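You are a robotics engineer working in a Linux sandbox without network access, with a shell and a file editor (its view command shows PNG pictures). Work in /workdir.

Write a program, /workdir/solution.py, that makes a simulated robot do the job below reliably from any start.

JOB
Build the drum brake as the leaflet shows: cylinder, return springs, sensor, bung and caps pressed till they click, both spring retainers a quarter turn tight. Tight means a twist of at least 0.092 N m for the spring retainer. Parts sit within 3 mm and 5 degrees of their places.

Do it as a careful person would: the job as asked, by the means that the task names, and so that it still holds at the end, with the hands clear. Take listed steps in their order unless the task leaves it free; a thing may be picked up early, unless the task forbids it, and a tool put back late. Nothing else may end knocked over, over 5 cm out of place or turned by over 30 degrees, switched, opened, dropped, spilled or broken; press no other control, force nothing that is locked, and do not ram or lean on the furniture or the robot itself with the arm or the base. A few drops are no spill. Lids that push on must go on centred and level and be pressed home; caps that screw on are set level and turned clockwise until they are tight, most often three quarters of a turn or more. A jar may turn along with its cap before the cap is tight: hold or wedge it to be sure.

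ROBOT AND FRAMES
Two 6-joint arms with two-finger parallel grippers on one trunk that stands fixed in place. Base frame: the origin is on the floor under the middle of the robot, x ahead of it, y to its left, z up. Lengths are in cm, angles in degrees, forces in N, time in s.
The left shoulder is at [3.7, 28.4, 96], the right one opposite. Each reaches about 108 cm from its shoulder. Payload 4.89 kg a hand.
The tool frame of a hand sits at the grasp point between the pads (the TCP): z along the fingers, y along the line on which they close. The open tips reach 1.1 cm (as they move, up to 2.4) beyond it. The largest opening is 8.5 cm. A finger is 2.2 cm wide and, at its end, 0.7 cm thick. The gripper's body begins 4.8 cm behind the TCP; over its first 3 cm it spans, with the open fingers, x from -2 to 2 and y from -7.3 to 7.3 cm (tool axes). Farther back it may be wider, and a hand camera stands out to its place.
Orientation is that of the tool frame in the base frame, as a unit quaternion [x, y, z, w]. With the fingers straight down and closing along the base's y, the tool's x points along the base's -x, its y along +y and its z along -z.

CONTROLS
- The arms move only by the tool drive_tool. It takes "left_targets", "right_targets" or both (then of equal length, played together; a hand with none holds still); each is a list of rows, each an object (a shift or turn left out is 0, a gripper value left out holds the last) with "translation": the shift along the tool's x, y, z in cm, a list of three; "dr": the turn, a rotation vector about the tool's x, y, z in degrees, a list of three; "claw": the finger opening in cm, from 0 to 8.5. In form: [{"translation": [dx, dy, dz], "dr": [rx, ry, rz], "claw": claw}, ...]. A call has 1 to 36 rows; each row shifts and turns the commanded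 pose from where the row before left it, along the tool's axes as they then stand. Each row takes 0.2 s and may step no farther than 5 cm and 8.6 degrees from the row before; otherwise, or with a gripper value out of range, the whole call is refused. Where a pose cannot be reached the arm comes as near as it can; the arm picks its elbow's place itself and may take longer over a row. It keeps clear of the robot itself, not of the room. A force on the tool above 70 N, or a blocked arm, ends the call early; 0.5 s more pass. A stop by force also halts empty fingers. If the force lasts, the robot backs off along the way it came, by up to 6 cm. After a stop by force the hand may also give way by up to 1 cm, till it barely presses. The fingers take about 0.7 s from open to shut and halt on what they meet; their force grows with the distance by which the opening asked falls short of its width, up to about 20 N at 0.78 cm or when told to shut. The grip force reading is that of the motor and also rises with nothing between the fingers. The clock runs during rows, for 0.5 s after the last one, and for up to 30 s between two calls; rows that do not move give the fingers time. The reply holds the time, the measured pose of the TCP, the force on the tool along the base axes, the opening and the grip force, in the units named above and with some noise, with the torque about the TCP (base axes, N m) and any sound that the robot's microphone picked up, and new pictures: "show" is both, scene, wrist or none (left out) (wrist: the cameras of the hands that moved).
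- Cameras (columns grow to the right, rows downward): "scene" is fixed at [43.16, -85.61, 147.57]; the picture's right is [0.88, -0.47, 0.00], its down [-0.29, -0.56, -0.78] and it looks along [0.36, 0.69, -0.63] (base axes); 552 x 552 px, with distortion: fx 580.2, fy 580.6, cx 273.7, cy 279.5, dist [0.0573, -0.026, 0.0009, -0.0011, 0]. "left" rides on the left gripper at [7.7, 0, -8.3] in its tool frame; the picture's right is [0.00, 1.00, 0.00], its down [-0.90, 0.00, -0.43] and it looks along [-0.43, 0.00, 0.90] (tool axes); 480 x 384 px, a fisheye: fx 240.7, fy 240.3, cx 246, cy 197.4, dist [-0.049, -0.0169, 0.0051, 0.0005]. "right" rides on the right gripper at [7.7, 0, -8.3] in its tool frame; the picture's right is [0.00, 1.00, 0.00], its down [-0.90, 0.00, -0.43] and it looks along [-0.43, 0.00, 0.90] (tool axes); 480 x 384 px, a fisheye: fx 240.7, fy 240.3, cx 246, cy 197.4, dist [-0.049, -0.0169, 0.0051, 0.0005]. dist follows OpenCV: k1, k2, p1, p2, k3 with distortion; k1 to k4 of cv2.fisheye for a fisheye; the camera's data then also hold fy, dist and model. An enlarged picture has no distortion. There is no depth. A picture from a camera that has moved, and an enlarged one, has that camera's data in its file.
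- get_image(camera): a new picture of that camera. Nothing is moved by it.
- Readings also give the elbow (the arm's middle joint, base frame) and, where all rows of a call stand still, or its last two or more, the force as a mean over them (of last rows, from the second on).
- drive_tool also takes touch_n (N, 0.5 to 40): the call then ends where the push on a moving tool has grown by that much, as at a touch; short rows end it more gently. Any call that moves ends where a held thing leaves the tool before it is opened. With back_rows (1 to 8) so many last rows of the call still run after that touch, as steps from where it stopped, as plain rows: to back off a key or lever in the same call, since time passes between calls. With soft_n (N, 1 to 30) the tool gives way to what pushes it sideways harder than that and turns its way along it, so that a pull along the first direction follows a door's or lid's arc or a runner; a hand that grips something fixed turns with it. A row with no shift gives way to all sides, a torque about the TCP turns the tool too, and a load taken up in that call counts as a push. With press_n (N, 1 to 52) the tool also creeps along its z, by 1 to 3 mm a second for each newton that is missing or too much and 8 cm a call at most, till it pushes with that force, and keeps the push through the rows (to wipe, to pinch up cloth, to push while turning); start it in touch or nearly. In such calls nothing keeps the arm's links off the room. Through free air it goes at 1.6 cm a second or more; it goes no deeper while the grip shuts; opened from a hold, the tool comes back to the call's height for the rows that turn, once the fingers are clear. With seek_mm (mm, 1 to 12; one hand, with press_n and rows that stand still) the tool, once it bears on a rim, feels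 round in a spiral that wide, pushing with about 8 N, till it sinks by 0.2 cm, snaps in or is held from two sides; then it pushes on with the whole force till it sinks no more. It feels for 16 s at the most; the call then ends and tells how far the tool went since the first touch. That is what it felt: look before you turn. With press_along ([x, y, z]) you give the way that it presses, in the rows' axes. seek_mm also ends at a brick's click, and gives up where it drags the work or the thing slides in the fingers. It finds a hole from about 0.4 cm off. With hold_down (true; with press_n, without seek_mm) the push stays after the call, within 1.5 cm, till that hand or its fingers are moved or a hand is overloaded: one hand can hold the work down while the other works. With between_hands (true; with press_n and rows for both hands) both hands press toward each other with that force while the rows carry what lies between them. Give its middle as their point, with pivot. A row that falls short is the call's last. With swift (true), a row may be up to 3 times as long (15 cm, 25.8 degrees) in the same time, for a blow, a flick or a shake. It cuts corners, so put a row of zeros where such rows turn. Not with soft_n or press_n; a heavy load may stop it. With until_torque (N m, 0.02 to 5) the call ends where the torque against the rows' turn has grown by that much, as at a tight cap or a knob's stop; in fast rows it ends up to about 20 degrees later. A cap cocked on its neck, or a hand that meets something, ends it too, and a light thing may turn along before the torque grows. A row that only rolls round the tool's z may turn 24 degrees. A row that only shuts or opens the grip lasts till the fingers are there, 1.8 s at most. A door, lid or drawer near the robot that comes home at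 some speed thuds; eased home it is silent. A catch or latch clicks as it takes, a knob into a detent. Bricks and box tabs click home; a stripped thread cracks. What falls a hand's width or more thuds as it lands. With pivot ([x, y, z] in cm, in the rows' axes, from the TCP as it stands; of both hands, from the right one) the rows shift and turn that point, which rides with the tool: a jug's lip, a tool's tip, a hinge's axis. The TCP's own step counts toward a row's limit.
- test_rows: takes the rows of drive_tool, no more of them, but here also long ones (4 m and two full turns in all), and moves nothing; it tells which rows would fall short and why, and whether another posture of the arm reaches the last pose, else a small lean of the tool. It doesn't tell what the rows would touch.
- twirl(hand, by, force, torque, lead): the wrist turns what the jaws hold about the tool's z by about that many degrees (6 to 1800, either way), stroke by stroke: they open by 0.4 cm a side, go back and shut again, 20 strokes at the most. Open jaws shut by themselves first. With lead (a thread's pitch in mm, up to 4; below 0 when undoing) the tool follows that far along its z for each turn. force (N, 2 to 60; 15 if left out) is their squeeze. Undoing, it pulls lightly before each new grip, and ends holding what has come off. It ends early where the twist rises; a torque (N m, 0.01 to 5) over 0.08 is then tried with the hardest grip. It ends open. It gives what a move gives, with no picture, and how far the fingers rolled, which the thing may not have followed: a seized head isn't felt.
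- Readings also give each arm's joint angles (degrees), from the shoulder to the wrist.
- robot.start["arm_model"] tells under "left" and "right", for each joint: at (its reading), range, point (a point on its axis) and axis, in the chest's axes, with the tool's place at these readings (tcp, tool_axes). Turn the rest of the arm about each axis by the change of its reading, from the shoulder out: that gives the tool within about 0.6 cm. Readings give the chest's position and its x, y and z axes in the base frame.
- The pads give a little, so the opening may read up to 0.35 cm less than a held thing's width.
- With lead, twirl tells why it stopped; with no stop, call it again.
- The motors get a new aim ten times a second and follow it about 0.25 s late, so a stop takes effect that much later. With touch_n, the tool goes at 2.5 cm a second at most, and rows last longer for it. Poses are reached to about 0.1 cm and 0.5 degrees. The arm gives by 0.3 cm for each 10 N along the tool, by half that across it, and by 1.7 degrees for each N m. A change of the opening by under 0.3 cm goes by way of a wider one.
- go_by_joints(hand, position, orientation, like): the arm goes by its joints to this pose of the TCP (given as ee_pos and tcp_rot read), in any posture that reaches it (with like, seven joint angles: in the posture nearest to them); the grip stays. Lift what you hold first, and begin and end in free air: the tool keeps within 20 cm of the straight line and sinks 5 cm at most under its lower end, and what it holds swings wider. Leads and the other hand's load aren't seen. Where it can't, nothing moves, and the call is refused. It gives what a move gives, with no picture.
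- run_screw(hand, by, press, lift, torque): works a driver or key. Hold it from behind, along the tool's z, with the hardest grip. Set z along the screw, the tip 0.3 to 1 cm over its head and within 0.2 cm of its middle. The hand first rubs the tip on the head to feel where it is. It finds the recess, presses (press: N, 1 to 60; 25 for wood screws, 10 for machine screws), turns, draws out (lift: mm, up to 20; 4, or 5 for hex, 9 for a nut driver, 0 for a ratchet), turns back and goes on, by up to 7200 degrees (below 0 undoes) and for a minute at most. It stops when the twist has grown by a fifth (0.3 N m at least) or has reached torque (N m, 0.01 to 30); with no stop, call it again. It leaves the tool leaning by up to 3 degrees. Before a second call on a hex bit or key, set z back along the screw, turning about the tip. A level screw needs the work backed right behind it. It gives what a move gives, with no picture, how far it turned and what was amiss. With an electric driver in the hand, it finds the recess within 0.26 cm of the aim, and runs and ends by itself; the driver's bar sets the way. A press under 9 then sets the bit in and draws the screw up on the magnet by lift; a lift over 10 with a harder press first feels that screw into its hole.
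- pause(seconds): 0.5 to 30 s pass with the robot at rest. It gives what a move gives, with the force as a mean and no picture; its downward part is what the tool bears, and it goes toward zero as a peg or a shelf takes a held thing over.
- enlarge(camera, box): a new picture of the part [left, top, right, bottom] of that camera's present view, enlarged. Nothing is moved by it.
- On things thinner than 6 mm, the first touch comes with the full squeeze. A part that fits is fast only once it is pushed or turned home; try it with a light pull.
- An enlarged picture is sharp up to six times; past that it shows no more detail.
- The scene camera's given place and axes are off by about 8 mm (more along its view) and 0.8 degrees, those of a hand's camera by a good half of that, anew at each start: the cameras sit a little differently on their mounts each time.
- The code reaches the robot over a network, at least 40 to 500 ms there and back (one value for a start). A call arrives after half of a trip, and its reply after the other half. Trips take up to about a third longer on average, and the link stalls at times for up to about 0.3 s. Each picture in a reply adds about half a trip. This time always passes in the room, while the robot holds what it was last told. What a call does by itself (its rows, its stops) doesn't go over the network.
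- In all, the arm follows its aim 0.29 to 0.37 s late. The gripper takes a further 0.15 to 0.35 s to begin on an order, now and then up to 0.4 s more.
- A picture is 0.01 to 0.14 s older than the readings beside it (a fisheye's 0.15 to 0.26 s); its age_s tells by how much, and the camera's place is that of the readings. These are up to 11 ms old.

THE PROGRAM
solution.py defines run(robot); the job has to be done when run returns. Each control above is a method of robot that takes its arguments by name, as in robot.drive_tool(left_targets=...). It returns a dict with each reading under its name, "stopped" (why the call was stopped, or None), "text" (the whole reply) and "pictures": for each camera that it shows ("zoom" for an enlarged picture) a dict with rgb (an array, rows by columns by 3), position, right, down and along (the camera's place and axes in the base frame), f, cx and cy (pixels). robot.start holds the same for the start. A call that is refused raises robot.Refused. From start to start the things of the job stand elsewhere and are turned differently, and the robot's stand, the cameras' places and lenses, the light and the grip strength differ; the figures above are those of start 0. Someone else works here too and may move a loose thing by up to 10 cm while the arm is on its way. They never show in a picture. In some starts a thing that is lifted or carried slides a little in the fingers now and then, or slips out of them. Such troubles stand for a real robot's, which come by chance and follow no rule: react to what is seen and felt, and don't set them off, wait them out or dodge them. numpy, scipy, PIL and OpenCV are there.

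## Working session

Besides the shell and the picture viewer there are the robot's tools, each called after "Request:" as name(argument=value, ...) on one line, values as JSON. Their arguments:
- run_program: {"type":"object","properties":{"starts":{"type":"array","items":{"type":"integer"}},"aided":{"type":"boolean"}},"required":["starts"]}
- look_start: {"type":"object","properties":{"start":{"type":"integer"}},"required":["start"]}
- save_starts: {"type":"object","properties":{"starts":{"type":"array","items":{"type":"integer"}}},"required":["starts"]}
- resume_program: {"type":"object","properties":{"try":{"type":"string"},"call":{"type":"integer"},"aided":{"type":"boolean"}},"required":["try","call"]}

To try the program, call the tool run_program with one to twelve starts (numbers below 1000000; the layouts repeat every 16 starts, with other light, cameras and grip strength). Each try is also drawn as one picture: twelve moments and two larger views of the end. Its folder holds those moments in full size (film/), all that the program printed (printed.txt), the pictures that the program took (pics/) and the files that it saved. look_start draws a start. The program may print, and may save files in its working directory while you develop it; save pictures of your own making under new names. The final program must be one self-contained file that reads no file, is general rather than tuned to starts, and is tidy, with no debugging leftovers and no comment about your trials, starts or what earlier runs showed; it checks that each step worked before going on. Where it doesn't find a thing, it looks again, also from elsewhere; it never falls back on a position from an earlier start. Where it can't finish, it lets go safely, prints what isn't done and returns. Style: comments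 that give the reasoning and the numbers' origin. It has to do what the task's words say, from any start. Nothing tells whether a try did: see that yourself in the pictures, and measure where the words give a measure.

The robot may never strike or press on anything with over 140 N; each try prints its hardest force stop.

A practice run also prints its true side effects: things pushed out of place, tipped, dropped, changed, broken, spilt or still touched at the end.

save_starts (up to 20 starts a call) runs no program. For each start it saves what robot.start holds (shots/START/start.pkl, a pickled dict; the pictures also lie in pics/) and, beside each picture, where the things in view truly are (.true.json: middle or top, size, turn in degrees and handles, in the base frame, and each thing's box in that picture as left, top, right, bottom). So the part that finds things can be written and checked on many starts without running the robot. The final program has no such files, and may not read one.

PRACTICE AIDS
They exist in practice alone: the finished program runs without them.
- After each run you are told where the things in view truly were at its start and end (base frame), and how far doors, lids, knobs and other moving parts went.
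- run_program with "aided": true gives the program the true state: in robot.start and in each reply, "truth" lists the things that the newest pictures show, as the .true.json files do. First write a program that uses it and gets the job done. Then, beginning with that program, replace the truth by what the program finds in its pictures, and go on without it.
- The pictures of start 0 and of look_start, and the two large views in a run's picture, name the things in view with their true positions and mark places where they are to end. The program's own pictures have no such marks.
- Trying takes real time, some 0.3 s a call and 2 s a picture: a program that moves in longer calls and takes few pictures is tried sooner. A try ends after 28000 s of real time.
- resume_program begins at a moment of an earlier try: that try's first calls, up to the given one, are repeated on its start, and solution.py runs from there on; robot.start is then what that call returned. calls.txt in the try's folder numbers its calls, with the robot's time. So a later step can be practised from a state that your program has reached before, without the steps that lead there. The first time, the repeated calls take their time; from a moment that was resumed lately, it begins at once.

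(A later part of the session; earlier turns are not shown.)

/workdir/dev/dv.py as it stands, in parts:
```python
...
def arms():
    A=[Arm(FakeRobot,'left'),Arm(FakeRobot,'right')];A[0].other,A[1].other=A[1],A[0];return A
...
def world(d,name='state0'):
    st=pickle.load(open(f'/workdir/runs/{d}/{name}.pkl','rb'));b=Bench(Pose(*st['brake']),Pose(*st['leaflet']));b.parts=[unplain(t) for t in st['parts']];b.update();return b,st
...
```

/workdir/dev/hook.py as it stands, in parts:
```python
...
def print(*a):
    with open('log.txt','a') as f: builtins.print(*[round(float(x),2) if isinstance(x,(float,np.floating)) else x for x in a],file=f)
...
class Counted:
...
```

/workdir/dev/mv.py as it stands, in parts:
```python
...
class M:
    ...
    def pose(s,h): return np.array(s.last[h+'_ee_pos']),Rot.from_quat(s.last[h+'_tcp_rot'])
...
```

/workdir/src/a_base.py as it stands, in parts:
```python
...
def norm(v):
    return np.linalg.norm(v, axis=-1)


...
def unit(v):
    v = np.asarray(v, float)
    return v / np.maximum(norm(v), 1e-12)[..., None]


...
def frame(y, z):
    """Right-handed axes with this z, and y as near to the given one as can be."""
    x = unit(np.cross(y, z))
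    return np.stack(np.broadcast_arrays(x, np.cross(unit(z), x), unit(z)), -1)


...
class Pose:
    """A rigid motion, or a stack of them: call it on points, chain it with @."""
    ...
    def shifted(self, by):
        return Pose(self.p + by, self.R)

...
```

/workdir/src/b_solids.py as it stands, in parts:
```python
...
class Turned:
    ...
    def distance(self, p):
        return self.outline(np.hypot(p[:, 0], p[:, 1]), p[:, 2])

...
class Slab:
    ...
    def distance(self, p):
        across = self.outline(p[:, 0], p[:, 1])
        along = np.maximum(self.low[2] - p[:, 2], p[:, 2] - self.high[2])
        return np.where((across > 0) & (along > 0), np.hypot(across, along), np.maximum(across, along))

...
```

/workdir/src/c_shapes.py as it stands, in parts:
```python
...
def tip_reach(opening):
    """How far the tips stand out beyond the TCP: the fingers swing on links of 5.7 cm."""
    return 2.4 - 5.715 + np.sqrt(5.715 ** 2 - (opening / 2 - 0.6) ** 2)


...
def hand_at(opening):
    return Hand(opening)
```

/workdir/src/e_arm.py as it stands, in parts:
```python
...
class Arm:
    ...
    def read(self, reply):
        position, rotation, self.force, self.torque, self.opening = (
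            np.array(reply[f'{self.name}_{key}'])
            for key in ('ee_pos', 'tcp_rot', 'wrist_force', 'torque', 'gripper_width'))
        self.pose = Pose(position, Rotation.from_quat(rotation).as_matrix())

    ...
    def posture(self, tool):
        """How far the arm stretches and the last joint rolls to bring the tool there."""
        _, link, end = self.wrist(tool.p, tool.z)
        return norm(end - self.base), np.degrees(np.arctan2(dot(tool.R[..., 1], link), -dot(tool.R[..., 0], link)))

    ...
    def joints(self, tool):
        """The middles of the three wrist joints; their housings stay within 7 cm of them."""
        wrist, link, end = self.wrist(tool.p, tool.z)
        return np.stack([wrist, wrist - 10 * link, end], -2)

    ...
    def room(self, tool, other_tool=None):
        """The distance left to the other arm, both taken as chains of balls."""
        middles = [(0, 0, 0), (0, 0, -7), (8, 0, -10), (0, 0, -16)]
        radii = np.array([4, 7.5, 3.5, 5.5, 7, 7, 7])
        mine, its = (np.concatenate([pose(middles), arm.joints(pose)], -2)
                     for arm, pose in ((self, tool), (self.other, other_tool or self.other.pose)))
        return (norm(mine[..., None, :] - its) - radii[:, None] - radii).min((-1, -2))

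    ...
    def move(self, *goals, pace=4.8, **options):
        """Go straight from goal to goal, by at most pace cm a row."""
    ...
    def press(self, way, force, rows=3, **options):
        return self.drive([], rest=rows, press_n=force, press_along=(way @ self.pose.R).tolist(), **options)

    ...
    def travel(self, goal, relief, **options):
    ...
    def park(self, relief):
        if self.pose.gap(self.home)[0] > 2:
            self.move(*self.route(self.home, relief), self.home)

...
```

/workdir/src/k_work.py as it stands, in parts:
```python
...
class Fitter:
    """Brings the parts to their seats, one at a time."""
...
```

```bash
cd /workdir; cat sm lg dv; cat dev/dv.py; ./sm 022 200 | head -120
```

```text
#!/bin/bash
cd /workdir; for d in runs/$1*; do echo "--- $d"; awk '/^== /{h=$0} !/^  (pre|insp|step|slid|check|follow|twist)|^   |^== [^E]/{ if(h!="" && $0!~/END/){print h;h=""} print}' $d/log.txt | cut -c1-${2:-230} | tail -n +2; done
#!/bin/bash
cd /workdir; date; cat $(ls -d runs/*|tail -1)/log.txt
#!/bin/bash
cd /workdir/dev; (echo "from dv import *"; cat) > /workdir/dev/_tmp_$$.py; python /workdir/dev/_tmp_$$.py "$@"; rm -f /workdir/dev/_tmp_$$.py
import glob,pickle,json,sys,os,time
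for _f in sorted(glob.glob('/workdir/src/*.py')): exec(compile(open(_f).read(),_f,'exec'))
from PIL import Image
from sheet import sheet
np.set_printoptions(precision=3,suppress=True,linewidth=170,legacy='1.25')
CAL=pickle.load(open('/workdir/dev/cal.pkl','rb'))
if 'View' not in globals():
  class View:
    def __init__(s,pic,eye): s.rgb=pic['rgb'];s.eye=eye;s.f=np.array([pic['f'],pic.get('fy',pic['f'])]);s.c=np.array([pic['cx'],pic['cy']])
    def project(s,P):
        c=s.eye.inv(P);return c[...,:2]/c[...,2:]*s.f+s.c
def lv(f,s=0):
    p=pickle.load(open(f if f[0]=='/' else '/workdir/runs/'+f+'.pkl','rb'));m,Q=CAL[s][p['hand']]
    T=Pose(p['tcp'],Rotation.from_quat(p['quat']).as_matrix())
    v=View(p,T@Pose(m,Q.as_matrix()));v.tool=T;v.width=p.get('width',8.5);return v
def grid(v,o,ex,ey,xr,yr,s,step=1,gam=.7):
    """ex to the right, ey up"""
    xs=np.arange(xr[0],xr[1],1/s);ys=np.arange(yr[1],yr[0],-1/s);u,w=np.meshgrid(xs,ys)
    m=v.project(np.array(o)+u[...,None]*np.array(ex)+w[...,None]*np.array(ey)).astype('f4')
    im=cv2.remap(v.rgb,m,None,cv2.INTER_CUBIC);im=(255*(im/255.)**gam).astype('u1');ov=im.copy()
    for a in np.arange(np.ceil(xr[0]/step)*step,xr[1],step): x=int(round((a-xr[0])*s));cv2.line(ov,(x,0),(x,9999),(0,255,255));cv2.putText(im,f'{a:g}',(x+1,10),0,.35,(255,0,0))
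    for a in np.arange(np.ceil(yr[0]/step)*step,yr[1],step): y=int(round((yr[1]-a)*s));cv2.line(ov,(0,y),(9999,y),(0,255,255));cv2.putText(im,f'{a:g}',(0,y-1),0,.35,(255,0,0))
    return cv2.addWeighted(im,.75,ov,.25,0)
def pack(ims,W=1600,out='/workdir/pics/s.png'):
    x=y=h=0;pos=[]
    for im in ims:
        if x+im.shape[1]>W and x: x=0;y+=h+3;h=0
        pos.append((x,y));x+=im.shape[1]+3;h=max(h,im.shape[0])
    C=np.zeros((y+h,max(p[0]+i.shape[1] for p,i in zip(pos,ims)),3),'u1')
    for (x,y),im in zip(pos,ims): C[y:y+im.shape[0],x:x+im.shape[1]]=im
    Image.fromarray(C).save(out)
def sdir(s): return glob.glob(f'/workdir/runs/00[89]_start{s}')[0]
def mosaic0(s,res=8):
    hub=CAL[s]['hub'];xs=np.arange(38,-28,-1/res);ys=np.arange(62,-64,-1/res)
    G=np.stack(np.meshgrid(xs+hub[0],ys+hub[1],[75.],indexing='ij'),-1)[:,:,0];best=np.full(G.shape[:2],1e9);out=np.zeros(G.shape,'u1')
    for f in sorted(glob.glob(sdir(s)+'/tile*.pkl')):
        v=lv(f,s);m=v.project(G).astype('f4');c=norm((G-v.eye.p)[...,:2])+.001*np.abs(m-240).max(-1);c[np.abs(m-239.5).max(-1)>238]=1e9
        k=c<best;out[k]=cv2.remap(v.rgb,m,None,cv2.INTER_LINEAR)[k];best[k]=c[k]
    return out
def over(v,items,gam=.7,size=None):
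    im=(255*(v.rgb/255.)**gam).astype('u1');k=1
    if size: k=size/im.shape[0];im=cv2.resize(im,None,fx=k,fy=k,interpolation=cv2.INTER_AREA if k<1 else cv2.INTER_CUBIC)
    for b,p in items:
        P,T,w=b.visible_edges(p.inv(v.eye.p),2500)
        for q in (v.project(p(P))+.5)*k-.5:
            if 0<=q[0]<im.shape[1]-1 and 0<=q[1]<im.shape[0]-1: im[int(q[1]+.5),int(q[0]+.5)]=(255,0,255)
    return im
import re
def dimfit(text,cases,rounds=4,reach=.12,step=.1,most=500,fixed=False,prior=.15):
    """text: expression with name=value list first; cases: [(pose,[views])]"""
    head,expr=text.split(';',1);names=[t.split('=')[0].strip() for t in head.split(',')];x=np.array([float(t.split('=')[1]) for t in head.split(',')]);x0=x.copy()
    def solids(x): return eval(expr,{**globals(),**dict(zip(names,x))})
    def pts(x): return np.vstack([s.pose(np.vstack(list(s.edges(step)))[:,0]) for s in solids(x)])
    from scipy.spatial import cKDTree
    poses=[c[0] for c in cases]
    for it in range(rounds):
        B=Body(solids(x),step);P0=pts(x);tree=cKDTree(P0);D=[]
        for i in range(len(x)):
            for e in(1e-4,-1e-4):
                P1=pts(x+e*np.eye(len(x))[i])
                if len(P1)==len(P0): D.append((P1-P0)/e);break
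            else: D.append(P0*0);print('no derivative',names[i])
        D=np.array(D);n=len(x);N=np.zeros((n+6*len(cases),)*2);b=np.zeros(len(N));sc=[]
        r=reach*(1 if it<rounds/2 else .6)
        for k,(c,views) in enumerate(cases):
            if not fixed: f=Fit(B,poses[k],views,(.3,.12) if it==0 else (.08,),most=most);poses[k]=f.pose;sc.append(f.score)
            for v in views:
                p=Probes(B,poses[k],v,r,(),most)
                if not len(p.place): continue
                off,w,met=p.match(poses[k],r/3);idx=tree.query(p.place)[1]
                J=np.zeros((len(off),len(N)));J[:,:n]=np.einsum('kij,ij->ik',D[:,idx],p.across@poses[k].R)
                if not fixed: J[:,n+6*k:n+6*k+6]=np.c_[p.across,np.cross(p.start-poses[k](B.centre),p.across)]
                N+=J.T@(J*w[:,None]);b+=J.T@(off*w)
        N+=np.eye(len(N))*.05;N[:n,:n]+=np.eye(n)*prior;b[:n]+=prior*(x0-x)
        d=np.linalg.solve(N,b);x=x+d[:n]
        for k in range(len(cases)):
            s=d[n+6*k:n+6*k+6];poses[k]=poses[k].turned(from_rotvec(np.degrees(s[3:])),poses[k](B.centre)).shifted(s[:3])
    print(', '.join(f'{a}={v:.3f}' for a,v in zip(names,x)),np.round(sc,2),[p.p for p in poses[:2]])
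    return Body(solids(x),step),poses
def truth(s):
    return json.load(open(glob.glob(f'/workdir/shots/{s%16}/pics/*scene*.true.json')[0]))['things']
def lw(f):
    p=pickle.load(open(f,'rb'));v=View(p,Pose(*p['eye']));v.tool=Pose(*p['tool']);v.screens=[(hand_at(round(w,1)).body,Pose(a,b)) for w,a,b in p['hands']];v.name=os.path.basename(f)[:-4];return v
def lws(pat): return [lw(f) for f in sorted(glob.glob('/workdir/runs/'+pat+'.pkl'))]
def tops(s):
    m,B=pickle.load(open('/workdir/dev/cal2.pkl','rb'))[s];vs=lws(f'01[12]_start{s}/*top*')
    for v in vs: v.eye=v.tool@Pose(*m[v.name.endswith('right')])
    return vs,Pose(*B)
TN={'wheel cylinder':'wheel cylinder','brake piston':'piston','silver brake shoe':'silver shoe','blue brake shoe':'blue shoe','adjuster strut':'strut','yellow hold-down spring':'hold-down spring','handbrake lever':'lever','adjuster pawl':'pawl','white pivot cap':'pivot cap'}
def crop(v,items,c,r,size=200,gam=.7):
    uv=v.project(c);h=r/v.pixel_size(c);k=size/(2*h)
    w=View(dict(f=v.f[0]*k,cx=(v.c[0]-uv[0])*k+size/2,cy=(v.c[1]-uv[1])*k+size/2),v.eye)
    w.rgb=cv2.warpAffine(v.rgb,np.array([[k,0,size/2-uv[0]*k],[0,k,size/2-uv[1]*k]]),(size,size),flags=cv2.INTER_CUBIC)
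    return over(w,items,gam)
def label(im,t):
    im=np.ascontiguousarray(im);cv2.putText(im,t,(2,11),0,.4,(255,255,255),3);cv2.putText(im,t,(2,11),0,.4,(200,0,0));return im
def scene(s):
    vs,B=tops(s)
    for h in(vs[:6],vs[6:]):
        c=np.median(np.vstack([chroma(v.rgb[::9,::9]).reshape(-1,2) for v in h]),0)
        for v in h: v.cast=c
    mids=[B([-y*sd,x,BENCH+1.3]) for sd in(1,-1) for x,y in ((-9,13),(19,13),(19,32),(19,51),(-9,51),(-9,32))]
    d=pickle.load(open(f'/workdir/dev/det{s}.pkl','rb'));b=Bench(B,Pose(*d[-1]));b.parts=[Part(KINDS[k],Pose(p,R),sc) for k,p,R,sc in d[:-1]]
    return vs,mids,b
def sub(f,a,b):
    f=glob.glob(f'/workdir/src/{f}*')[0];s=open(f).read();assert s.count(a)==1,(f,a,s.count(a));open(f,'w').write(s.replace(a,b))
class FakeRobot:
    start=pickle.load(open('/workdir/shots/0/start.pkl','rb'))
def arms():
    A=[Arm(FakeRobot,'left'),Arm(FakeRobot,'right')];A[0].other,A[1].other=A[1],A[0];return A
def lw(f):
    p=pickle.load(open(f,'rb'));v=View(p,Pose(*p['eye']));v.cast=p.get('cast');v.tool=Pose(*p['tool']);v.screens=[(hand_at(round(w,1)).body,Pose(a,b)) for w,a,b in p['hands']];v.name=os.path.basename(f)[:-4];return v
def unplain(t):
    p=Part(KINDS[t[0]],Pose(t[1],t[2]),t[3]);p.seated=t[4];return p
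def world(d,name='state0'):
    st=pickle.load(open(f'/workdir/runs/{d}/{name}.pkl','rb'));b=Bench(Pose(*st['brake']),Pose(*st['leaflet']));b.parts=[unplain(t) for t in st['parts']];b.update();return b,st
def sweep(d,st,b):
    vs=(lws(d+'/*sweep*') or lws(d+'/*overview*'))[:12]
    for v in vs: v.cast=st['casts'][v.name.endswith('right')]
    return vs,[b.brake([-y*sd,x,BENCH+1.3]) for sd in(1,-1) for x,y in ((-9,13),(19,13),(19,32),(19,51),(-9,51),(-9,32))]
def rss():
--- runs/022_start33
== wheel cylinder 156 394.2 pic 73
  ## 177 446.2 snap stopped in row 3 (left hand): it sank and bears again, or is held from two sides; the commanded pose is now th 2.69 8.52
== piston 184 461.0 pic 79
  ## 200 496.9 pop stopped in row 5 (right hand): the force on the tool changed by as much as was asked; the commanded pose now l 8.51 2.55
== spring retainer 479 1121.9 pic 152
!! TROUBLE 490 1149.9 pic 155 ['next_step', 'first'] [array([ 57.83,  42.02, 104.01]), array([ 73.42, -15.91,  90.12])] truly [[76.5, -61.9, 74.4], [73.4, -15.7, 87.7]]
spring retainer: there is no room to set it down
Traceback (most recent call last):
  File "<string>", line 9, in run
  File "/workdir/src/k_work.py", line 300, in run
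  File "<string>", line 26, in fit
  File "/workdir/src/k_work.py", line 285, in fit
  File "/workdir/src/k_work.py", line 268, in free_hands
  File "/workdir/src/a_base.py", line 106, in __getitem__
IndexError: index 468 is out of bounds for axis 0 with size 3

== END 491 1149.9 cpu 117.23 MB 275
--- runs/022_start34
== piston 166 454.1 pic 71
  ## 183 495.9 pop None 8.51 2.6
== green return spring 383 1006.0 pic 121
  ## 391 1030.8 thud stopped in row 17 (left hand): the held thing left the tool; the commanded pose is now the measured one 0.02 1.62
!! TROUBLE 391 1030.8 pic 122 ['inspect', 'travel', 'move', 'drive'] [array([75.31,  6.32, 88.1 ]), array([ 57.94, -42.04, 103.97])] truly [[78.9, 17.5, 74.5]]
green return spring: it slipped out of the fingers
== pawl 574 1438.8 pic 163
  ## 581 1456.4 thud stopped in row 9 (right hand): the held thing left the tool; the commanded pose is now the measured one 8.51 0.0
!! TROUBLE 581 1456.4 pic 164 ['inspect', 'travel', 'move', 'drive'] [array([ 57.88,  41.96, 104.27]), array([ 81.26, -17.14,  87.12])] truly [[94.1, -13.9, 74.7]]
pawl: it slipped out of the fingers
!! TROUBLE 599 1498.9 pic 172 ['pick', 'first'] [array([ 57.91,  41.95, 104.29]), array([ 95.89, -14.8 ,  85.35])] truly [[94.1, -13.9, 74.6]]
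pawl: no hand can get at it
!! TROUBLE 604 1508.6 pic 174 ['pick', 'first'] [array([ 57.9 ,  41.95, 104.29]), array([ 94.13, -16.62,  85.29])] truly [[94.1, -13.9, 74.6]]
pawl: no hand can get at it
!! TROUBLE 609 1518.3 pic 176 ['pick', 'first'] [array([ 57.91,  41.95, 104.29]), array([ 95.76, -14.75,  85.29])] truly [[94.1, -13.9, 74.6]]
pawl: no hand can get at it
!! TROUBLE 619 1539.8 pic 179 ['pick', 'take'] [array([ 57.9 ,  41.95, 104.29]), array([ 93.36, -17.23,  76.68])] truly [[94.2, -14.5, 74.6]]
pawl: the jaws shut to 0.0 cm instead of 0.8
  ## 622 1542.8 snap stopped in row 3 (right hand): the held thing left the tool; the commanded pose is now the measured one 8.51 0.0
!! TROUBLE 634 1571.6 pic 185 ['pick', 'first'] [array([ 57.9 ,  41.94, 104.3 ]), array([ 95.79, -15.35,  85.48])] truly [[94.2, -14.5, 74.6]]
pawl: no hand can get at it
!! TROUBLE 639 1580.9 pic 187 ['pick', 'first'] [array([ 57.9 ,  41.95, 104.3 ]), array([ 94.47, -13.5 ,  85.46])] truly [[94.2, -14.5, 74.6]]
pawl: no hand can get at it
!! TROUBLE 644 1589.3 pic 189 ['pick', 'first'] [array([ 57.9 ,  41.93, 104.3 ]), array([ 96.11, -16.73,  85.14])] truly [[94.2, -14.5, 74.6]]
pawl: no hand can get at it
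Stopped: the pawl could not be fitted. Not fitted: pawl, lever, pivot cap, pivot cap.
== END 646 1595.8 cpu 138.49 MB 277
--- runs/022_start35
  sweep 63
== piston 197 512.0 pic 85
  ## 212 554.7 pop stopped in row 12 (left hand): the force on the tool changed by as much as was asked; the commanded pose now l 2.56 8.53
== spring retainer 497 1244.3 pic 157
!! TROUBLE 509 1279.1 pic 160 ['next_step', 'first'] [array([ 58.14,  42.06, 103.88]), array([73.6 , -0.92, 89.72])] truly [[79.7, 13.2, 82.0], [73.7, -1.6, 87.6]]
spring retainer: there is no room to set it down
Traceback (most recent call last):
  File "<string>", line 9, in run
  File "/workdir/src/k_work.py", line 300, in run
  File "<string>", line 26, in fit
  File "/workdir/src/k_work.py", line 285, in fit
  File "/workdir/src/k_work.py", line 268, in free_hands
  File "/workdir/src/a_base.py", line 106, in __getitem__
IndexError: index 498 is out of bounds for axis 0 with size 3

== END 510 1279.1 cpu 110.09 MB 271
--- runs/022_start36
== piston 162 461.4 pic 69
  ## 178 511.7 pop stopped in row 6 (right hand): the force on the tool changed by as much as was asked; the commanded pose now l 8.47 2.57
== strut 311 854.5 pic 105
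!! TROUBLE 313 861.0 pic 106 ['pick'] [array([81.34, 15.43, 80.79]), array([ 87.3 , -20.3 ,  91.53])] truly [[75.2, 7.6, 74.9]]
strut: it is not where it was seen
!! TROUBLE 340 940.2 pic 115 ['hand_over', 'travel'] [array([ 70.38, -31.06,  88.89]), array([ 58.19, -41.96, 104.1 ])] truly [[72.0, -31.8, 87.6]]
strut: the arms are in each other's way
Traceback (most recent call last):
  File "<string>", line 9, in run
  File "/workdir/src/k_work.py", line 300, in run
  File "<string>", line 26, in fit
  File "/workdir/src/k_work.py", line 285, in fit
  File "/workdir/src/k_work.py", line 268, in free_hands
  File "/workdir/src/a_base.py", line 106, in __getitem__
IndexError: index 260 is out of bounds for axis 0 with size 3

== END 341 940.2 cpu 106.75 MB 275
--- runs/022_start37
== wheel cylinder 137 398.3 pic 63
  ## 145 421.0 snap stopped in row 8 (left hand): the held thing left the tool; the commanded pose is now the measured one 0.0 8.49
!! TROUBLE 145 421.0 pic 64 ['inspect', 'travel', 'move', 'drive'] [array([86.19, 30.45, 84.84]), array([ 58.12, -42.04, 103.98])] truly [[95.0, 48.9, 75.2]]
wheel cylinder: it slipped out of the fingers
  sweep 74
  ## 236 654.0 snap stopped in row 3 (right hand): it sank and bears again, or is held from two sides; the commanded pose is now t 8.52 5.22
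== piston 242 666.1 pic 99
  ## 261 714.3 pop stopped in row 12 (left hand): the force on the tool changed by as much as was asked; the commanded pose now l 2.57 8.53
== piston 269 733.5 pic 105
  ## 276 750.4 snap stopped in row 11 (right hand): the held thing left the tool; the commanded pose is now the measured one 4.68 0.0
!! TROUBLE 276 750.4 pic 106 ['inspect', 'travel', 'move', 'drive'] [array([ 58.11,  41.99, 103.93]), array([67.12,  4.76, 86.43])] truly [[63.0, 11.5, 75.3], [89.3, -3.5, 79.2]]
piston: it slipped out of the fingers
== pawl 614 1595.5 pic 186
!! TROUBLE 625 1628.0 pic 189 ['next_step'] [array([ 57.91,  41.96, 103.95]), array([ 73.52, -11.04,  90.05])] truly [[73.8, -13.5, 90.0]]
pawl: it lies badly in the fingers
Traceback (most recent call last):
  File "<string>", line 9, in run
  File "/workdir/src/k_work.py", line 300, in run
  File "<string>", line 26, in fit
  File "/workdir/src/k_work.py", line 285, in fit
  File "/workdir/src/k_work.py", line 268, in free_hands
  File "/workdir/src/a_base.py", line 106, in __getitem__
IndexError: index 468 is out of bounds for axis 0 with size 3

== END 626 1628.0 cpu 130.13 MB 274
--- runs/022_start38
== piston 188 452.4 pic 77
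  ## 205 493.9 pop stopped in row 6 (right hand): the force on the tool changed by as much as was asked; the commanded pose now l 8.52 2.54
  ## 209 502.5 snap stopped in row 3 (right hand): it sank and bears again, or is held from two sides; the commanded pose is now t 8.52 2.54
== hold-down spring 402 938.8 pic 130
  ## 424 990.6 snap stopped in row 3 (right hand): it sank and bears again, or is held from two sides; the commanded pose is now t 8.48 1.44
== pivot cap 616 1375.9 pic 177
The brake is built.
== END 639 1428.7 cpu 118.61 MB 279
--- runs/022_start39
  sweep 77
== piston 256 690.2 pic 110
  ## 272 736.1 pop stopped in row 5 (left hand): the force on the tool changed by as much as was asked; the commanded pose now li 2.57 8.52
```

```bash
cd /workdir; sed -n '/== wheel cyl/,/== bung/p' runs/022_start38/log.txt; sed -n '/== wheel cyl/,/== bung/p' runs/022_start33/log.txt; ls runs/022_start38 | grep -v '^[0-9]'; cat runs/022_start38/printed.txt | tail -30
```

```text
== wheel cylinder 140 349.0 pic 65
  pre left [ 0.24 -0.22 -0.95] 4.74 0.0 0.68 1.0 0.04 0.06
  insp 0.63 0.52 0.77 [ 0.02  0.08 -0.03] [-2.16  0.14 -0.26] w 2.64
  step seat
  slid 0.01 0.74 0.73
   down [ 0.04  0.08 -0.02] [-0.7  0.4  0.5] 
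   p6 [-0.03  0.04 -0.17] [-3.99 -5.    5.4 ] CLICK
  check 0.77 [-0.02  0.03 -0.14] [1.31 0.12 0.2 ]
== piston 163 402.5 pic 71
  pre left [-0.    0.08 -1.  ] 7.71 0.0 0.86 1.0 0.02 0.1
  insp 0.8 0.75 0.99 [-0.06  0.02  0.01] [-1.29  0.26  0.47] w 2.57
  step seat
  slid 0.01 0.76 0.79
   down [-0.14 -0.02  1.05] [-3.4  1.5 -1.2] 
   p6 [-0.12 -0.02  0.42] [-2.9  2.3  0.9] 
   p6 [-0.12  0.01 -0.03] [-3.2  1.6  2.8] 
  check 0.69 [-0.16  0.    0.05] [-0.05 -2.61  0.  ]
== piston 188 452.4 pic 77
  pre right [ 0.18 -0.03 -0.98] 4.57 0.0 0.87 1.0 0.1 0.06
  insp 0.78 0.75 0.98 [-0.12  0.09 -0.02] [ 2.97 -0.13  1.29] w 2.54
  step seat
  slid 0.0 0.76 0.73
  ## 205 493.9 pop stopped in row 6 (right hand): the force on the tool changed by as much as was asked; the commanded pose now l 8.52 2.54
   down [-0.18 -0.03  1.92] [0.8 0.  0.1] 
   p6 [-0.16 -0.08  0.98] [ 0.6  1.  -0.4] 
   p6 [-0.27 -0.07  0.32] [-1.1   0.91  5.6 ] 
   p6 [-0.24 -0.08  0.3 ] [-0.4  -0.09  5.4 ] 
  ## 209 502.5 snap stopped in row 3 (right hand): it sank and bears again, or is held from two sides; the commanded pose is now t 8.52 2.54
   seek [-0.29 -0.1  -0.3 ] [ 1.1 -0.1  1.4] 
  check 0.59 [0.05 0.01 0.09] [1.16 2.31 0.  ]
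== bung 215 514.0 pic 83
== wheel cylinder 156 394.2 pic 73
  pre left [ 0.31  0.23 -0.92] 4.73 0.0 0.74 1.0 0.03 0.18
  insp 0.61 0.5 0.91 [-0.06 -0.09 -0.03] [ 4.83  0.07 -0.88] w 2.69
  step seat
  slid 0.0 0.69 0.67
   down [0.02 0.1  0.56] [ 0.5 -0.4  1.1] 
   p6 [0.02 0.1  0.55] [ 0.3 -1.   5.1] 
   p12 [0.04 0.12 0.54] [-1.9 -3.3 10.9] 
  ## 177 446.2 snap stopped in row 3 (left hand): it sank and bears again, or is held from two sides; the commanded pose is now th 2.69 8.52
   seek [ 0.04 -0.05 -0.1 ] [-0.   2.3 -0.5] CLICK
  check 0.73 [ 0.01  0.   -0.12] [ 0.38  0.15 -0.24]
== piston 184 461.0 pic 79
  pre right [ 0.19 -0.03 -0.98] 4.62 0.0 0.83 1.0 0.02 0.22
  insp 0.71 0.7 0.84 [-0.04  0.05  0.06] [-2.8  -0.17 -0.33] w 2.55
  step seat
  slid 0.0 0.67 0.75
  ## 200 496.9 pop stopped in row 5 (right hand): the force on the tool changed by as much as was asked; the commanded pose now l 8.51 2.55
   down [-0.02 -0.03  1.87] [-1.2  1.2 -0.6] 
   p6 [0.01 0.05 0.85] [-1.6 -0.7  0.4] 
   p6 [ 0.05 -0.05 -0.06] [0.5 0.3 5.1] 
  check 0.61 [-0.07 -0.02  0.08] [-0.28 -2.81  0.  ]
== piston 208 510.4 pic 85
  pre right [-0.14  0.13 -0.98] 4.65 0.0 0.87 1.0 0.02 0.2
  insp 0.73 0.71 0.94 [-0.09  0.1  -0.01] [0.11 0.14 0.82] w 2.55
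  step seat
  slid 0.0 0.74 0.74
   down [ 0.   -0.07  0.01] [ 0.2  0.3 -0.8] 
   p6 [-0.14 -0.06 -0.23] [-0.5  0.8  6.8] 
  check 0.64 [ 0.05 -0.    0.02] [ 1.02  2.36 -0.  ]
== bung 232 566.0 pic 91
calls.txt
film
film.png
log.txt
pics
printed.txt
solution.py
state140.pkl
state163.pkl
state188.pkl
state215.pkl
state239.pkl
state264.pkl
state288.pkl
state313.pkl
state355.pkl
state380.pkl
state402.pkl
state430.pkl
state453.pkl
state488.pkl
state523.pkl
state549.pkl
state592.pkl
state616.pkl
```

```bash
cd /workdir; cat dev/t_x.py; ./sm 022 200 | tail -n +120 | head -40; for s in 34 35 36 37 39 40; do sed -n '/== wheel cyl/,/== bung/p' runs/022_start$s/log.txt | grep -E 'down|p6|p12|seek|check|pop|==' | cut -c1-70; done
```

```text
def run(robot):
  try:
    robot=Counted(robot)
    A=[Arm(robot,'left'),Arm(robot,'right')];A[0].other,A[1].other=A[1],A[0]
    a=A[1]
    def log(w,r,n=0):
        a.read(r);t=robot.enlarge(camera='right',box=[200,230,280,310]).get('truth')
        t=t['things'] if isinstance(t,dict) else t
        t=[x.get('turn',x.get('yaw',x)) for x in t if 'retainer' in x['name'] and x['centre'][2]>80]
        tq=[a.torque[2]]+[robot.pause(seconds=.5)['right_torque'][2] for i in range(n)]
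        print(w,a.pose.p[2],heading(a.pose.R[:,0])+180,a.opening,a.force,np.array(tq),np.mean(tq),r.get('heard',''),str(r['stopped'])[:150],t)
        return r
    for i in range(2): log('t',a.move(a.pose.turned(turn(-Z,33),a.pose.p),press_n=4,rest=1),4)
    p=a.pose
    for i in range(1,22): log('s',a.move(p.turned(turn(-Z,3*i),p.p).shifted(-.003*min(3*i,24)*Z)),4)
    for tq in (.1,.12,.14,.16,.18,.2):
        a.let_go(2.6);a.drive([],claw=0,rest=2)
        log(tq,a.move(a.pose.turned(turn(-Z,33),a.pose.p),until_torque=tq),2)
        a.let_go(2.6);a.move(p)
  except Exception: print(traceback.format_exc())
  ## 272 736.1 pop stopped in row 5 (left hand): the force on the tool changed by as much as was asked; the commanded pose now li 2.57 8.52
== green return spring 468 1255.8 pic 160
!! TROUBLE 495 1349.0 pic 165 ['hand_over', 'travel'] [array([81.18, 21.95, 95.33]), array([76.59,  8.97, 89.28])] truly [[76.2, 12.0, 86.7]]
green return spring: the left arm did not arrive: it fell short
Traceback (most recent call last):
  File "<string>", line 9, in run
  File "/workdir/src/k_work.py", line 300, in run
  File "<string>", line 26, in fit
  File "/workdir/src/k_work.py", line 285, in fit
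  File "/workdir/src/k_work.py", line 268, in free_hands
  File "/workdir/src/a_base.py", line 106, in __getitem__
IndexError: index 248 is out of bounds for axis 0 with size 3

== END 496 1349.0 cpu 121.41 MB 273
--- runs/022_start40
== piston 181 507.4 pic 74
  ## 200 555.2 pop None 2.57 8.51
== strut 357 969.1 pic 118
  ## 365 991.3 snap stopped in row 17 (left hand): the held thing left the tool; the commanded pose is now the measured one 0.0 8.54
!! TROUBLE 365 991.3 pic 119 ['inspect', 'travel', 'move', 'drive'] [array([78.41,  0.77, 89.72]), array([ 57.65, -41.95, 103.43])] truly [[76.6, 15.0, 74.9]]
strut: it slipped out of the fingers
== red return spring 417 1140.6 pic 133
!! TROUBLE 417 1140.6 pic 133 ['pick', 'first'] [array([ 57.86,  42.02, 103.91]), array([86.83, -8.4 , 92.5 ])] truly [[95.4, 31.0, 75.5]]
red return spring: no hand can get at it
!! TROUBLE 422 1155.7 pic 135 ['pick', 'first'] [array([94.35, 30.03, 86.91]), array([86.84, -8.35, 92.47])] truly [[95.4, 31.0, 75.5]]
red return spring: no hand can get at it
!! TROUBLE 427 1165.7 pic 137 ['pick', 'first'] [array([90.72, 41.24, 87.53]), array([86.84, -8.36, 92.46])] truly [[95.4, 31.0, 75.5]]
red return spring: no hand can get at it
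!! TROUBLE 432 1174.3 pic 139 ['pick', 'first'] [array([91.26, 29.82, 86.47]), array([86.84, -8.35, 92.47])] truly [[95.4, 31.0, 75.5]]
red return spring: no hand can get at it
!! TROUBLE 437 1183.1 pic 141 ['pick', 'first'] [array([90.83, 41.53, 87.61]), array([86.83, -8.36, 92.46])] truly [[95.4, 31.0, 75.5]]
red return spring: no hand can get at it
!! TROUBLE 442 1191.8 pic 143 ['pick', 'first'] [array([91.15, 29.73, 86.61]), array([86.84, -8.36, 92.47])] truly [[95.4, 31.0, 75.5]]
red return spring: no hand can get at it
!! TROUBLE 447 1200.7 pic 145 ['pick', 'first'] [array([90.78, 41.37, 87.65]), array([86.83, -8.37, 92.46])] truly [[95.4, 31.0, 75.5]]
red return spring: no hand can get at it
!! TROUBLE 452 1209.9 pic 147 ['pick', 'first'] [array([91.4 , 29.81, 86.4 ]), array([86.88, -8.34, 92.47])] truly [[95.4, 31.0, 75.5]]
red return spring: no hand can get at it
Stopped: the red return spring could not be fitted. Not fitted: red return spring, green return spring, hold-down spring, hold-down spring, spring retainer, spring retainer, pawl, lever, pivot cap, pi
== END 455 1223.8 cpu 124.82 MB 278
== wheel cylinder 141 386.8 pic 65
   down [-0.03  0.    0.48] [ 0.2 -1.7 -0.6] 
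   p6 [ 0.04  0.02 -0.1 ] [1.5 1.9 2.9] CLICK
  check 0.83 [ 0.02  0.01 -0.12] [-0.1  -0.35 -0.32]
== piston 166 454.1 pic 71
   down [-0.12  0.04  1.29] [-1.2 -3.1 -1.5] 
  ## 183 495.9 pop None 8.51 2.6
   p6 [0.13 0.13 0.53] [-1.2 -0.8  1. ] 
   p6 [ 0.13  0.06 -0.13] [ 1.2 -0.1  6.9] 
  check 0.72 [-0.12  0.03  0.08] [-0.24 -1.98  0.  ]
== piston 190 509.1 pic 77
   down [-0.05  0.04 -0.04] [-0.2 -0.1  0.7] 
   p6 [-0.1   0.04 -0.09] [-1.  -0.6  6. ] 
  check 0.76 [0.04 0.04 0.02] [0.04 1.81 0.  ]
== bung 217 577.2 pic 83
== wheel cylinder 172 449.0 pic 79
   down [-0.05  0.03  0.39] [ 0.5  1.  -0.4] 
   p6 [-0.09  0.12  0.05] [0.7 4.4 0. ] 
   p12 [-0.07  0.01 -0.24] [-1.8 -0.4  9.9] CLICK
  check 0.8 [ 0.01 -0.   -0.14] [ 0.23 -0.1  -0.  ]
== piston 197 512.0 pic 85
  ## 212 554.7 pop stopped in row 12 (left hand): the force on the too
   down [-0.1  -0.04  0.06] [-1.2 -0.2 -1.3] 
   p6 [ 0.07 -0.03 -0.11] [2.1 0.3 5.4] 
  check 0.7 [-0.05 -0.03  0.13] [ 0.51 -2.86 -0.  ]
== piston 219 567.9 pic 91
   down [ 0.03 -0.04 -0.01] [0.4 0.8 1.3] 
   p6 [-0.05 -0.05 -0.05] [-1.1  1.1  5.3] 
  check 0.61 [ 0.04 -0.    0.03] [-0.1   2.09  0.  ]
== bung 242 626.3 pic 97
== wheel cylinder 136 393.4 pic 63
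   down [-0.03 -0.01  0.47] [-0.3 -0.7  0.1] 
   p6 [-0.04 -0.01  0.46] [-1.59 -5.6   6.  ] 
   p12 [-0.03 -0.   -0.11] [ 0.8 -3.8 11.1] CLICK
  check 0.73 [-0.01  0.05 -0.16] [ 0.71  0.33 -0.58]
== piston 162 461.4 pic 69
  ## 178 511.7 pop stopped in row 6 (right hand): the force on the too
   down [-0.11 -0.02  1.7 ] [-0.8 -0.8 -0.8] 
   p6 [-0.1   0.04  0.64] [-0.8 -0.3  0.4] 
   p6 [ 0.06  0.01 -0.18] [-0.  -0.1  5. ] 
  check 0.64 [-0.08  0.01  0.05] [-0.3  -2.39  0.  ]
== piston 186 528.4 pic 75
   down [0.05 0.   0.01] [ 0.2 -0.6 -0.1] 
   p6 [-0.03 -0.04 -0.12] [-0.9   0.01  5.9 ] 
  check 0.67 [ 0.12 -0.04  0.01] [-0.06  2.35 -0.  ]
== bung 212 600.0 pic 81
== wheel cylinder 137 398.3 pic 63
  step set down
   down [0.01 0.05 0.51] [ 0.4 -0.1  0.9] 
   p6 [0.01 0.06 0.5 ] [ 0.2 -0.5  4.3] 
   p12 [0.01 0.08 0.49] [ 1.3 -0.8 10.8] 
   seek [ 0.03 -0.02 -0.16] [-0.  -2.4  0.5] CLICK
  check 0.71 [ 0.02  0.11 -0.12] [ 6.36 -0.15 -0.27]
== piston 242 666.1 pic 99
  ## 261 714.3 pop stopped in row 12 (left hand): the force on the too
   down [0.01 0.03 0.16] [ 0.7 -0.1  0.5] 
   p6 [ 0.06  0.1  -0.17] [ 0.2 -0.5  5.7] 
  check 0.7 [-0.05  0.06  0.04] [-0.81 -2.44  0.  ]
== piston 269 733.5 pic 105
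   down [-0.03  0.09 -0.04] [ 0.8 -0.4  0.2] 
   p6 [-0.1   0.11 -0.18] [-1.6 -1.1  6.2] 
  check 0.72 [0.09 0.05 0.03] [0.31 2.04 0.  ]
== bung 317 848.6 pic 118
== wheel cylinder 211 571.3 pic 99
  step set down
   down [-0.03 -0.12  0.3 ] [-0.4 -0.7 -1.7] 
   p6 [-0.02 -0.05 -0.21] [0.6 0.8 4.3] CLICK
  check 0.81 [-0.02  0.09 -0.17] [ 4.7  -0.02 -0.19]
== piston 256 690.2 pic 110
  ## 272 736.1 pop stopped in row 5 (left hand): the force on the tool
   down [0.09 0.07 1.95] [ 0.4  0.  -0.2] 
   p6 [0.09 0.09 0.96] [-1.3  0.9 -0.5] 
   p6 [0.19 0.08 0.32] [-1.1 -0.6  4.3] 
   p6 [0.19 0.09 0.26] [ 0.1 -0.3  5.1] 
   seek [ 0.33  0.18 -0.49] [0.1 1.  5.9] 
  check 0.7 [-0.09  0.01  0.07] [-0.9 -2.4  0. ]
== piston 282 770.0 pic 116
   down [-0.1   0.01  0.  ] [ 1.5  0.1 -0.2] 
   p6 [-0.21  0.04 -0.2 ] [ 0.4 -1.3  7.2] 
  check 0.73 [0.07 0.04 0.09] [0.98 2.59 0.  ]
== bung 306 832.6 pic 122
== wheel cylinder 136 387.1 pic 63
  step set down
   down [0.03 0.06 0.34] [ 0.6  0.6 -0.9] 
   p6 [-0.01  0.01 -0.17] [-0.4 -1.1  4.4] CLICK
  check 0.76 [ 0.    0.03 -0.15] [1.3  0.06 0.05]
== piston 181 507.4 pic 74
   down [-0.12  0.04  0.01] [-4.2 -2.3  1.2] 
  ## 200 555.2 pop None 2.57 8.51
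   p6 [ 0.11  0.09 -0.1 ] [-0.6 -0.3  4.6] 
  check 0.7 [-0.11  0.08  0.03] [-0.88 -2.57  0.  ]
== piston 207 572.7 pic 80
   down [-0.07 -0.04  0.08] [ 0.2  0.1 -1.2] 
   p6 [-0.08 -0.1  -0.11] [0.1 1.  6.3] 
  check 0.73 [ 0.09 -0.01  0.08] [ 1.48  1.88 -0.  ]
== bung 239 655.0 pic 89
```

```bash
cd /workdir; cat > dev/t_x.py <<'E'
def run(robot):
  global ROBOT
  try:
    ROBOT=robot=Counted(robot);robot.n=RESUME[1]
    A=[Arm(robot,'left'),Arm(robot,'right')];A[0].other,A[1].other=A[1],A[0]
    F=Fitter(A);b=F.bench;L,R=A
    def cyl():
        t=robot.get_image(camera='scene').get('truth');t=t['things'] if isinstance(t,dict) else t
        return [x for x in t if x['name']=='wheel cylinder']
    print(cyl())
    for a in A: a.park(b.skyline)
    c=b.brake((0,8.8,2.18))
    # right hand pushes on the cylinder's right end (-y), fingers shut, flat side
    def side(tag):
        z=unit([.25,.35,-1]);T=Pose(c+[0,-2.6-.9,-.1]-tip_reach(0)*z,frame(Y,z))
        R.travel(T.shifted([0,-1,4]),b.skyline,claw=0);R.move(T.shifted([0,-.5,0]),pace=.5)
        for i in range(22):
            r=R.move(T.shifted([0,-.5+.06*i,0]),rest=2);print(tag,i,R.pose.p-T.p,R.force,L.force,r.get('heard',''))
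            if r.get('heard') or abs(R.force[1])>35: break
        R.move(T.shifted([0,-1,0]),T.shifted([0,-1,4]),pace=.5);print([x['centre'] for x in cyl()])
    def top(force,**o):
        z=unit([.2,-.55,-1]);T=Pose(c+[0,0,1.35+.3]-tip_reach(0)*z,frame(Y,z))
        L.travel(T.shifted(3*Z),b.skyline,claw=0);L.move(T,pace=.2,touch_n=3)
        for f in force:
            r=L.press(-Z,f,rows=5,**o);print('top',f,L.pose.p-T.p,L.force,r.get('heard',''))
        if not o: L.move(T.shifted(3*Z));L.park(b.skyline)
        print([x['centre'] for x in cyl()])
    side('a');R.park(b.skyline)
    top([3,6,10,15,22])
    side('b');R.park(b.skyline)
    top([6,15,25],hold_down=True)
    Arm.room=lambda *a:np.array(9.)
    side('c')
  except Exception: print(traceback.format_exc())
E
cat > solution.py <<'E'
RESUME=('022_start38',188);STOP='none'
exec(open('/workdir/dev/hook.py').read())
exec(open('/workdir/dev/t_build.py').read())
exec(open('/workdir/dev/t_x.py').read())
E
./dv <<'E'
L,R=arms();b,st=world('022_start38','state188');c=b.brake((0,8.8,2.18));print(c)
z=unit([.25,.35,-1]);T=Pose(c+[0,-2.6-.9,-.1]-tip_reach(0)*z,frame(Y,z))
z=unit([.2,-.55,-1]);U=Pose(c+[0,0,1.35+.3]-tip_reach(0)*z,frame(Y,z))
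print(R.posture(T),L.posture(U),R.room(T,U))
h=hand_at(0);print(h.whole.distance(U.inv(T(np.vstack([h.fingers,h.rest])))).min(), norm(R.joints(T)[:,None]-L.joints(U)).min())
E
```

```text
[89.278 -1.    79.212]
(71.93370512767882, 11.299716368230804) (73.89035156709174, -13.013134512410822) -3.9591273520136774
-1.7353456704375105 24.701981864605955
```

```bash
cd /workdir; ./dv <<'E'
L,R=arms();b,st=world('022_start38','state188');c=b.brake((0,8.8,2.18));print(c)
for s1 in (1,-1):
 for s2 in (1,-1):
  z=unit([.2,-.5,-1]);T=Pose(c+[0,4.4+1.0,.5]-tip_reach(0)*z,frame(s1*X,z))
  z=unit([.2,.4,-1]);U=Pose(c+[0,0,1.35+.7]-tip_reach(0)*z,frame(s2*X,z))
  print(s1,s2,L.posture(T),R.posture(U),L.room(T,U))
  h=hand_at(0);print(h.whole.distance(U.inv(T(np.vstack([h.fingers,h.rest])))).min(), norm(L.joints(T)[:,None]-R.joints(U)).min())
E
```

```text
[89.278 -1.    79.212]
1 1 (72.16151810679608, 75.3814559407308) (74.0611976899892, 107.23480691045685) -1.9227290016619882
1.1704679340165693 26.906331587089213
1 -1 (72.16151810679608, 75.3814559407308) (74.0611976899892, -72.76519308954315) -1.9227290016619882
1.2 26.906331587089213
-1 1 (72.16151810679608, -104.6185440592692) (74.0611976899892, 107.23480691045685) -5.444660885084169
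-1.1513432571891826 26.906331587089213
-1 -1 (72.16151810679608, -104.6185440592692) (74.0611976899892, -72.76519308954315) -2.643467657838281
-0.05385911919573516 26.906331587089213
```

```bash
cd /workdir; cat > dev/t_x.py <<'E'
def run(robot):
  global ROBOT
  try:
    ROBOT=robot=Counted(robot);robot.n=RESUME[1]
    A=[Arm(robot,'left'),Arm(robot,'right')];A[0].other,A[1].other=A[1],A[0]
    F=Fitter(A);b=F.bench;L,R=A
    def cyl():
        t=robot.get_image(camera='scene').get('truth');t=t['things'] if isinstance(t,dict) else t
        return [x for x in t if x['name']=='wheel cylinder']
    print(cyl())
    for a in A: a.park(b.skyline)
    c=b.brake((0,8.8,2.18))
    def side(tag):
        z=unit([.2,-.6,-1]);T=Pose(c+[0,4.4+1.0,.5]-tip_reach(0)*z,frame(X,z))
        L.travel(T.shifted([0,1,4]),b.skyline,claw=0);L.move(T.shifted([0,.3,0]),pace=.5)
        for i in range(22):
            r=L.move(T.shifted([0,.3-.06*i,0]),rest=2);print(tag,i,L.pose.p-T.p,L.force,R.force,r.get('heard',''))
            if r.get('heard') or abs(L.force[1])>35: break
        L.move(T.shifted([0,1,0]),T.shifted([0,1,4]),pace=.5);print([x['centre'] for x in cyl()])
    def top(force,**o):
        z=unit([.2,.4,-1]);T=Pose(c+[0,0,1.35+.5]-tip_reach(0)*z,frame(-X,z))
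        R.travel(T.shifted(3*Z),b.skyline,claw=0);R.move(T,pace=.2,touch_n=3)
        for f in force:
            r=R.press(-Z,f,rows=5,**o);print('top',f,R.pose.p-T.p,R.force,r.get('heard',''))
        if not o: R.move(T.shifted(3*Z));R.park(b.skyline)
        print([x['centre'] for x in cyl()])
    side('a');L.park(b.skyline)
    top([3,6,10,15,22])
    side('b');L.park(b.skyline)
    top([6,15,25],hold_down=True)
    Arm.room=lambda *a:np.array(9.)
    side('c')
  except Exception: print(traceback.format_exc())
E
```

```text
(no output)
```

Request:
resume_program(try="022_start38", call=188, aided=true)

```text
start 38: the program ran to its end; ended at 613 s after 94 calls; force stops 0; side effects: db cylinder is still touched; picture: runs/023_start38/film.png
truly, at the start (base frame, cm): brake piston middle [75.7, 30.1, 76.2], turned -93.0 degrees; brake piston middle [61.9, 29.5, 75.2], turned 2.0 degrees; silver brake shoe middle [70.1, 14.9, 75.9], turned 109.0 degrees; blue brake shoe middle [81.5, -18.0, 75.9], turned -81.0 degrees; adjuster strut middle [100.8, 35.6, 74.8], turned 76.0 degrees; yellow hold-down spring middle [105.3, -27.7, 75.1], turned 19.0 degrees; yellow hold-down spring middle [90.7, -40.3, 76.1], turned 36.0 degrees; handbrake lever middle [105.5, -36.0, 74.6], turned 179.0 degrees; adjuster pawl middle [85.3, -51.6, 74.3], turned -124.0 degrees; wheel cylinder middle [92.5, 41.8, 77.1], turned 48.0 degrees; red return spring middle [75.9, 46.9, 74.9], turned 3.0 degrees; green return spring middle [89.0, 23.2, 74.9], turned 157.0 degrees; spring retainer middle [60.9, -39.9, 74.4], turned -172.0 degrees; spring retainer middle [72.6, -38.3, 75.4], turned 117.0 degrees; white pivot cap middle [70.5, -50.5, 74.5], turned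 -115.0 degrees; white pivot cap middle [80.3, -36.7, 75.5], turned -93.0 degrees
truly, at the end (base frame, cm): brake piston middle [89.3, 1.5, 79.1], turned 91.0 degrees; brake piston middle [61.9, 29.5, 75.2], turned 2.0 degrees; silver brake shoe middle [70.1, 14.9, 75.9], turned 109.0 degrees; blue brake shoe middle [81.5, -18.0, 75.9], turned -81.0 degrees; adjuster strut middle [100.8, 35.6, 74.8], turned 76.0 degrees; yellow hold-down spring middle [105.3, -27.7, 75.1], turned 19.0 degrees; yellow hold-down spring middle [90.7, -40.3, 76.1], turned 36.0 degrees; handbrake lever middle [105.5, -36.0, 74.6], turned 179.0 degrees; adjuster pawl middle [85.3, -51.6, 74.3], turned -124.0 degrees; wheel cylinder middle [89.3, -1.0, 78.4], turned 90.0 degrees; red return spring middle [75.9, 46.9, 74.9], turned 3.0 degrees; green return spring middle [89.0, 23.2, 74.9], turned 157.0 degrees; spring retainer middle [60.9, -39.9, 74.4], turned -172.0 degrees; spring retainer middle [72.6, -38.3, 75.4], turned 117.0 degrees; white pivot cap middle [70.5, -50.5, 74.5], turned -115.0 degrees; white pivot cap middle [80.3, -36.7, 75.5], turned -93.0 degrees
```

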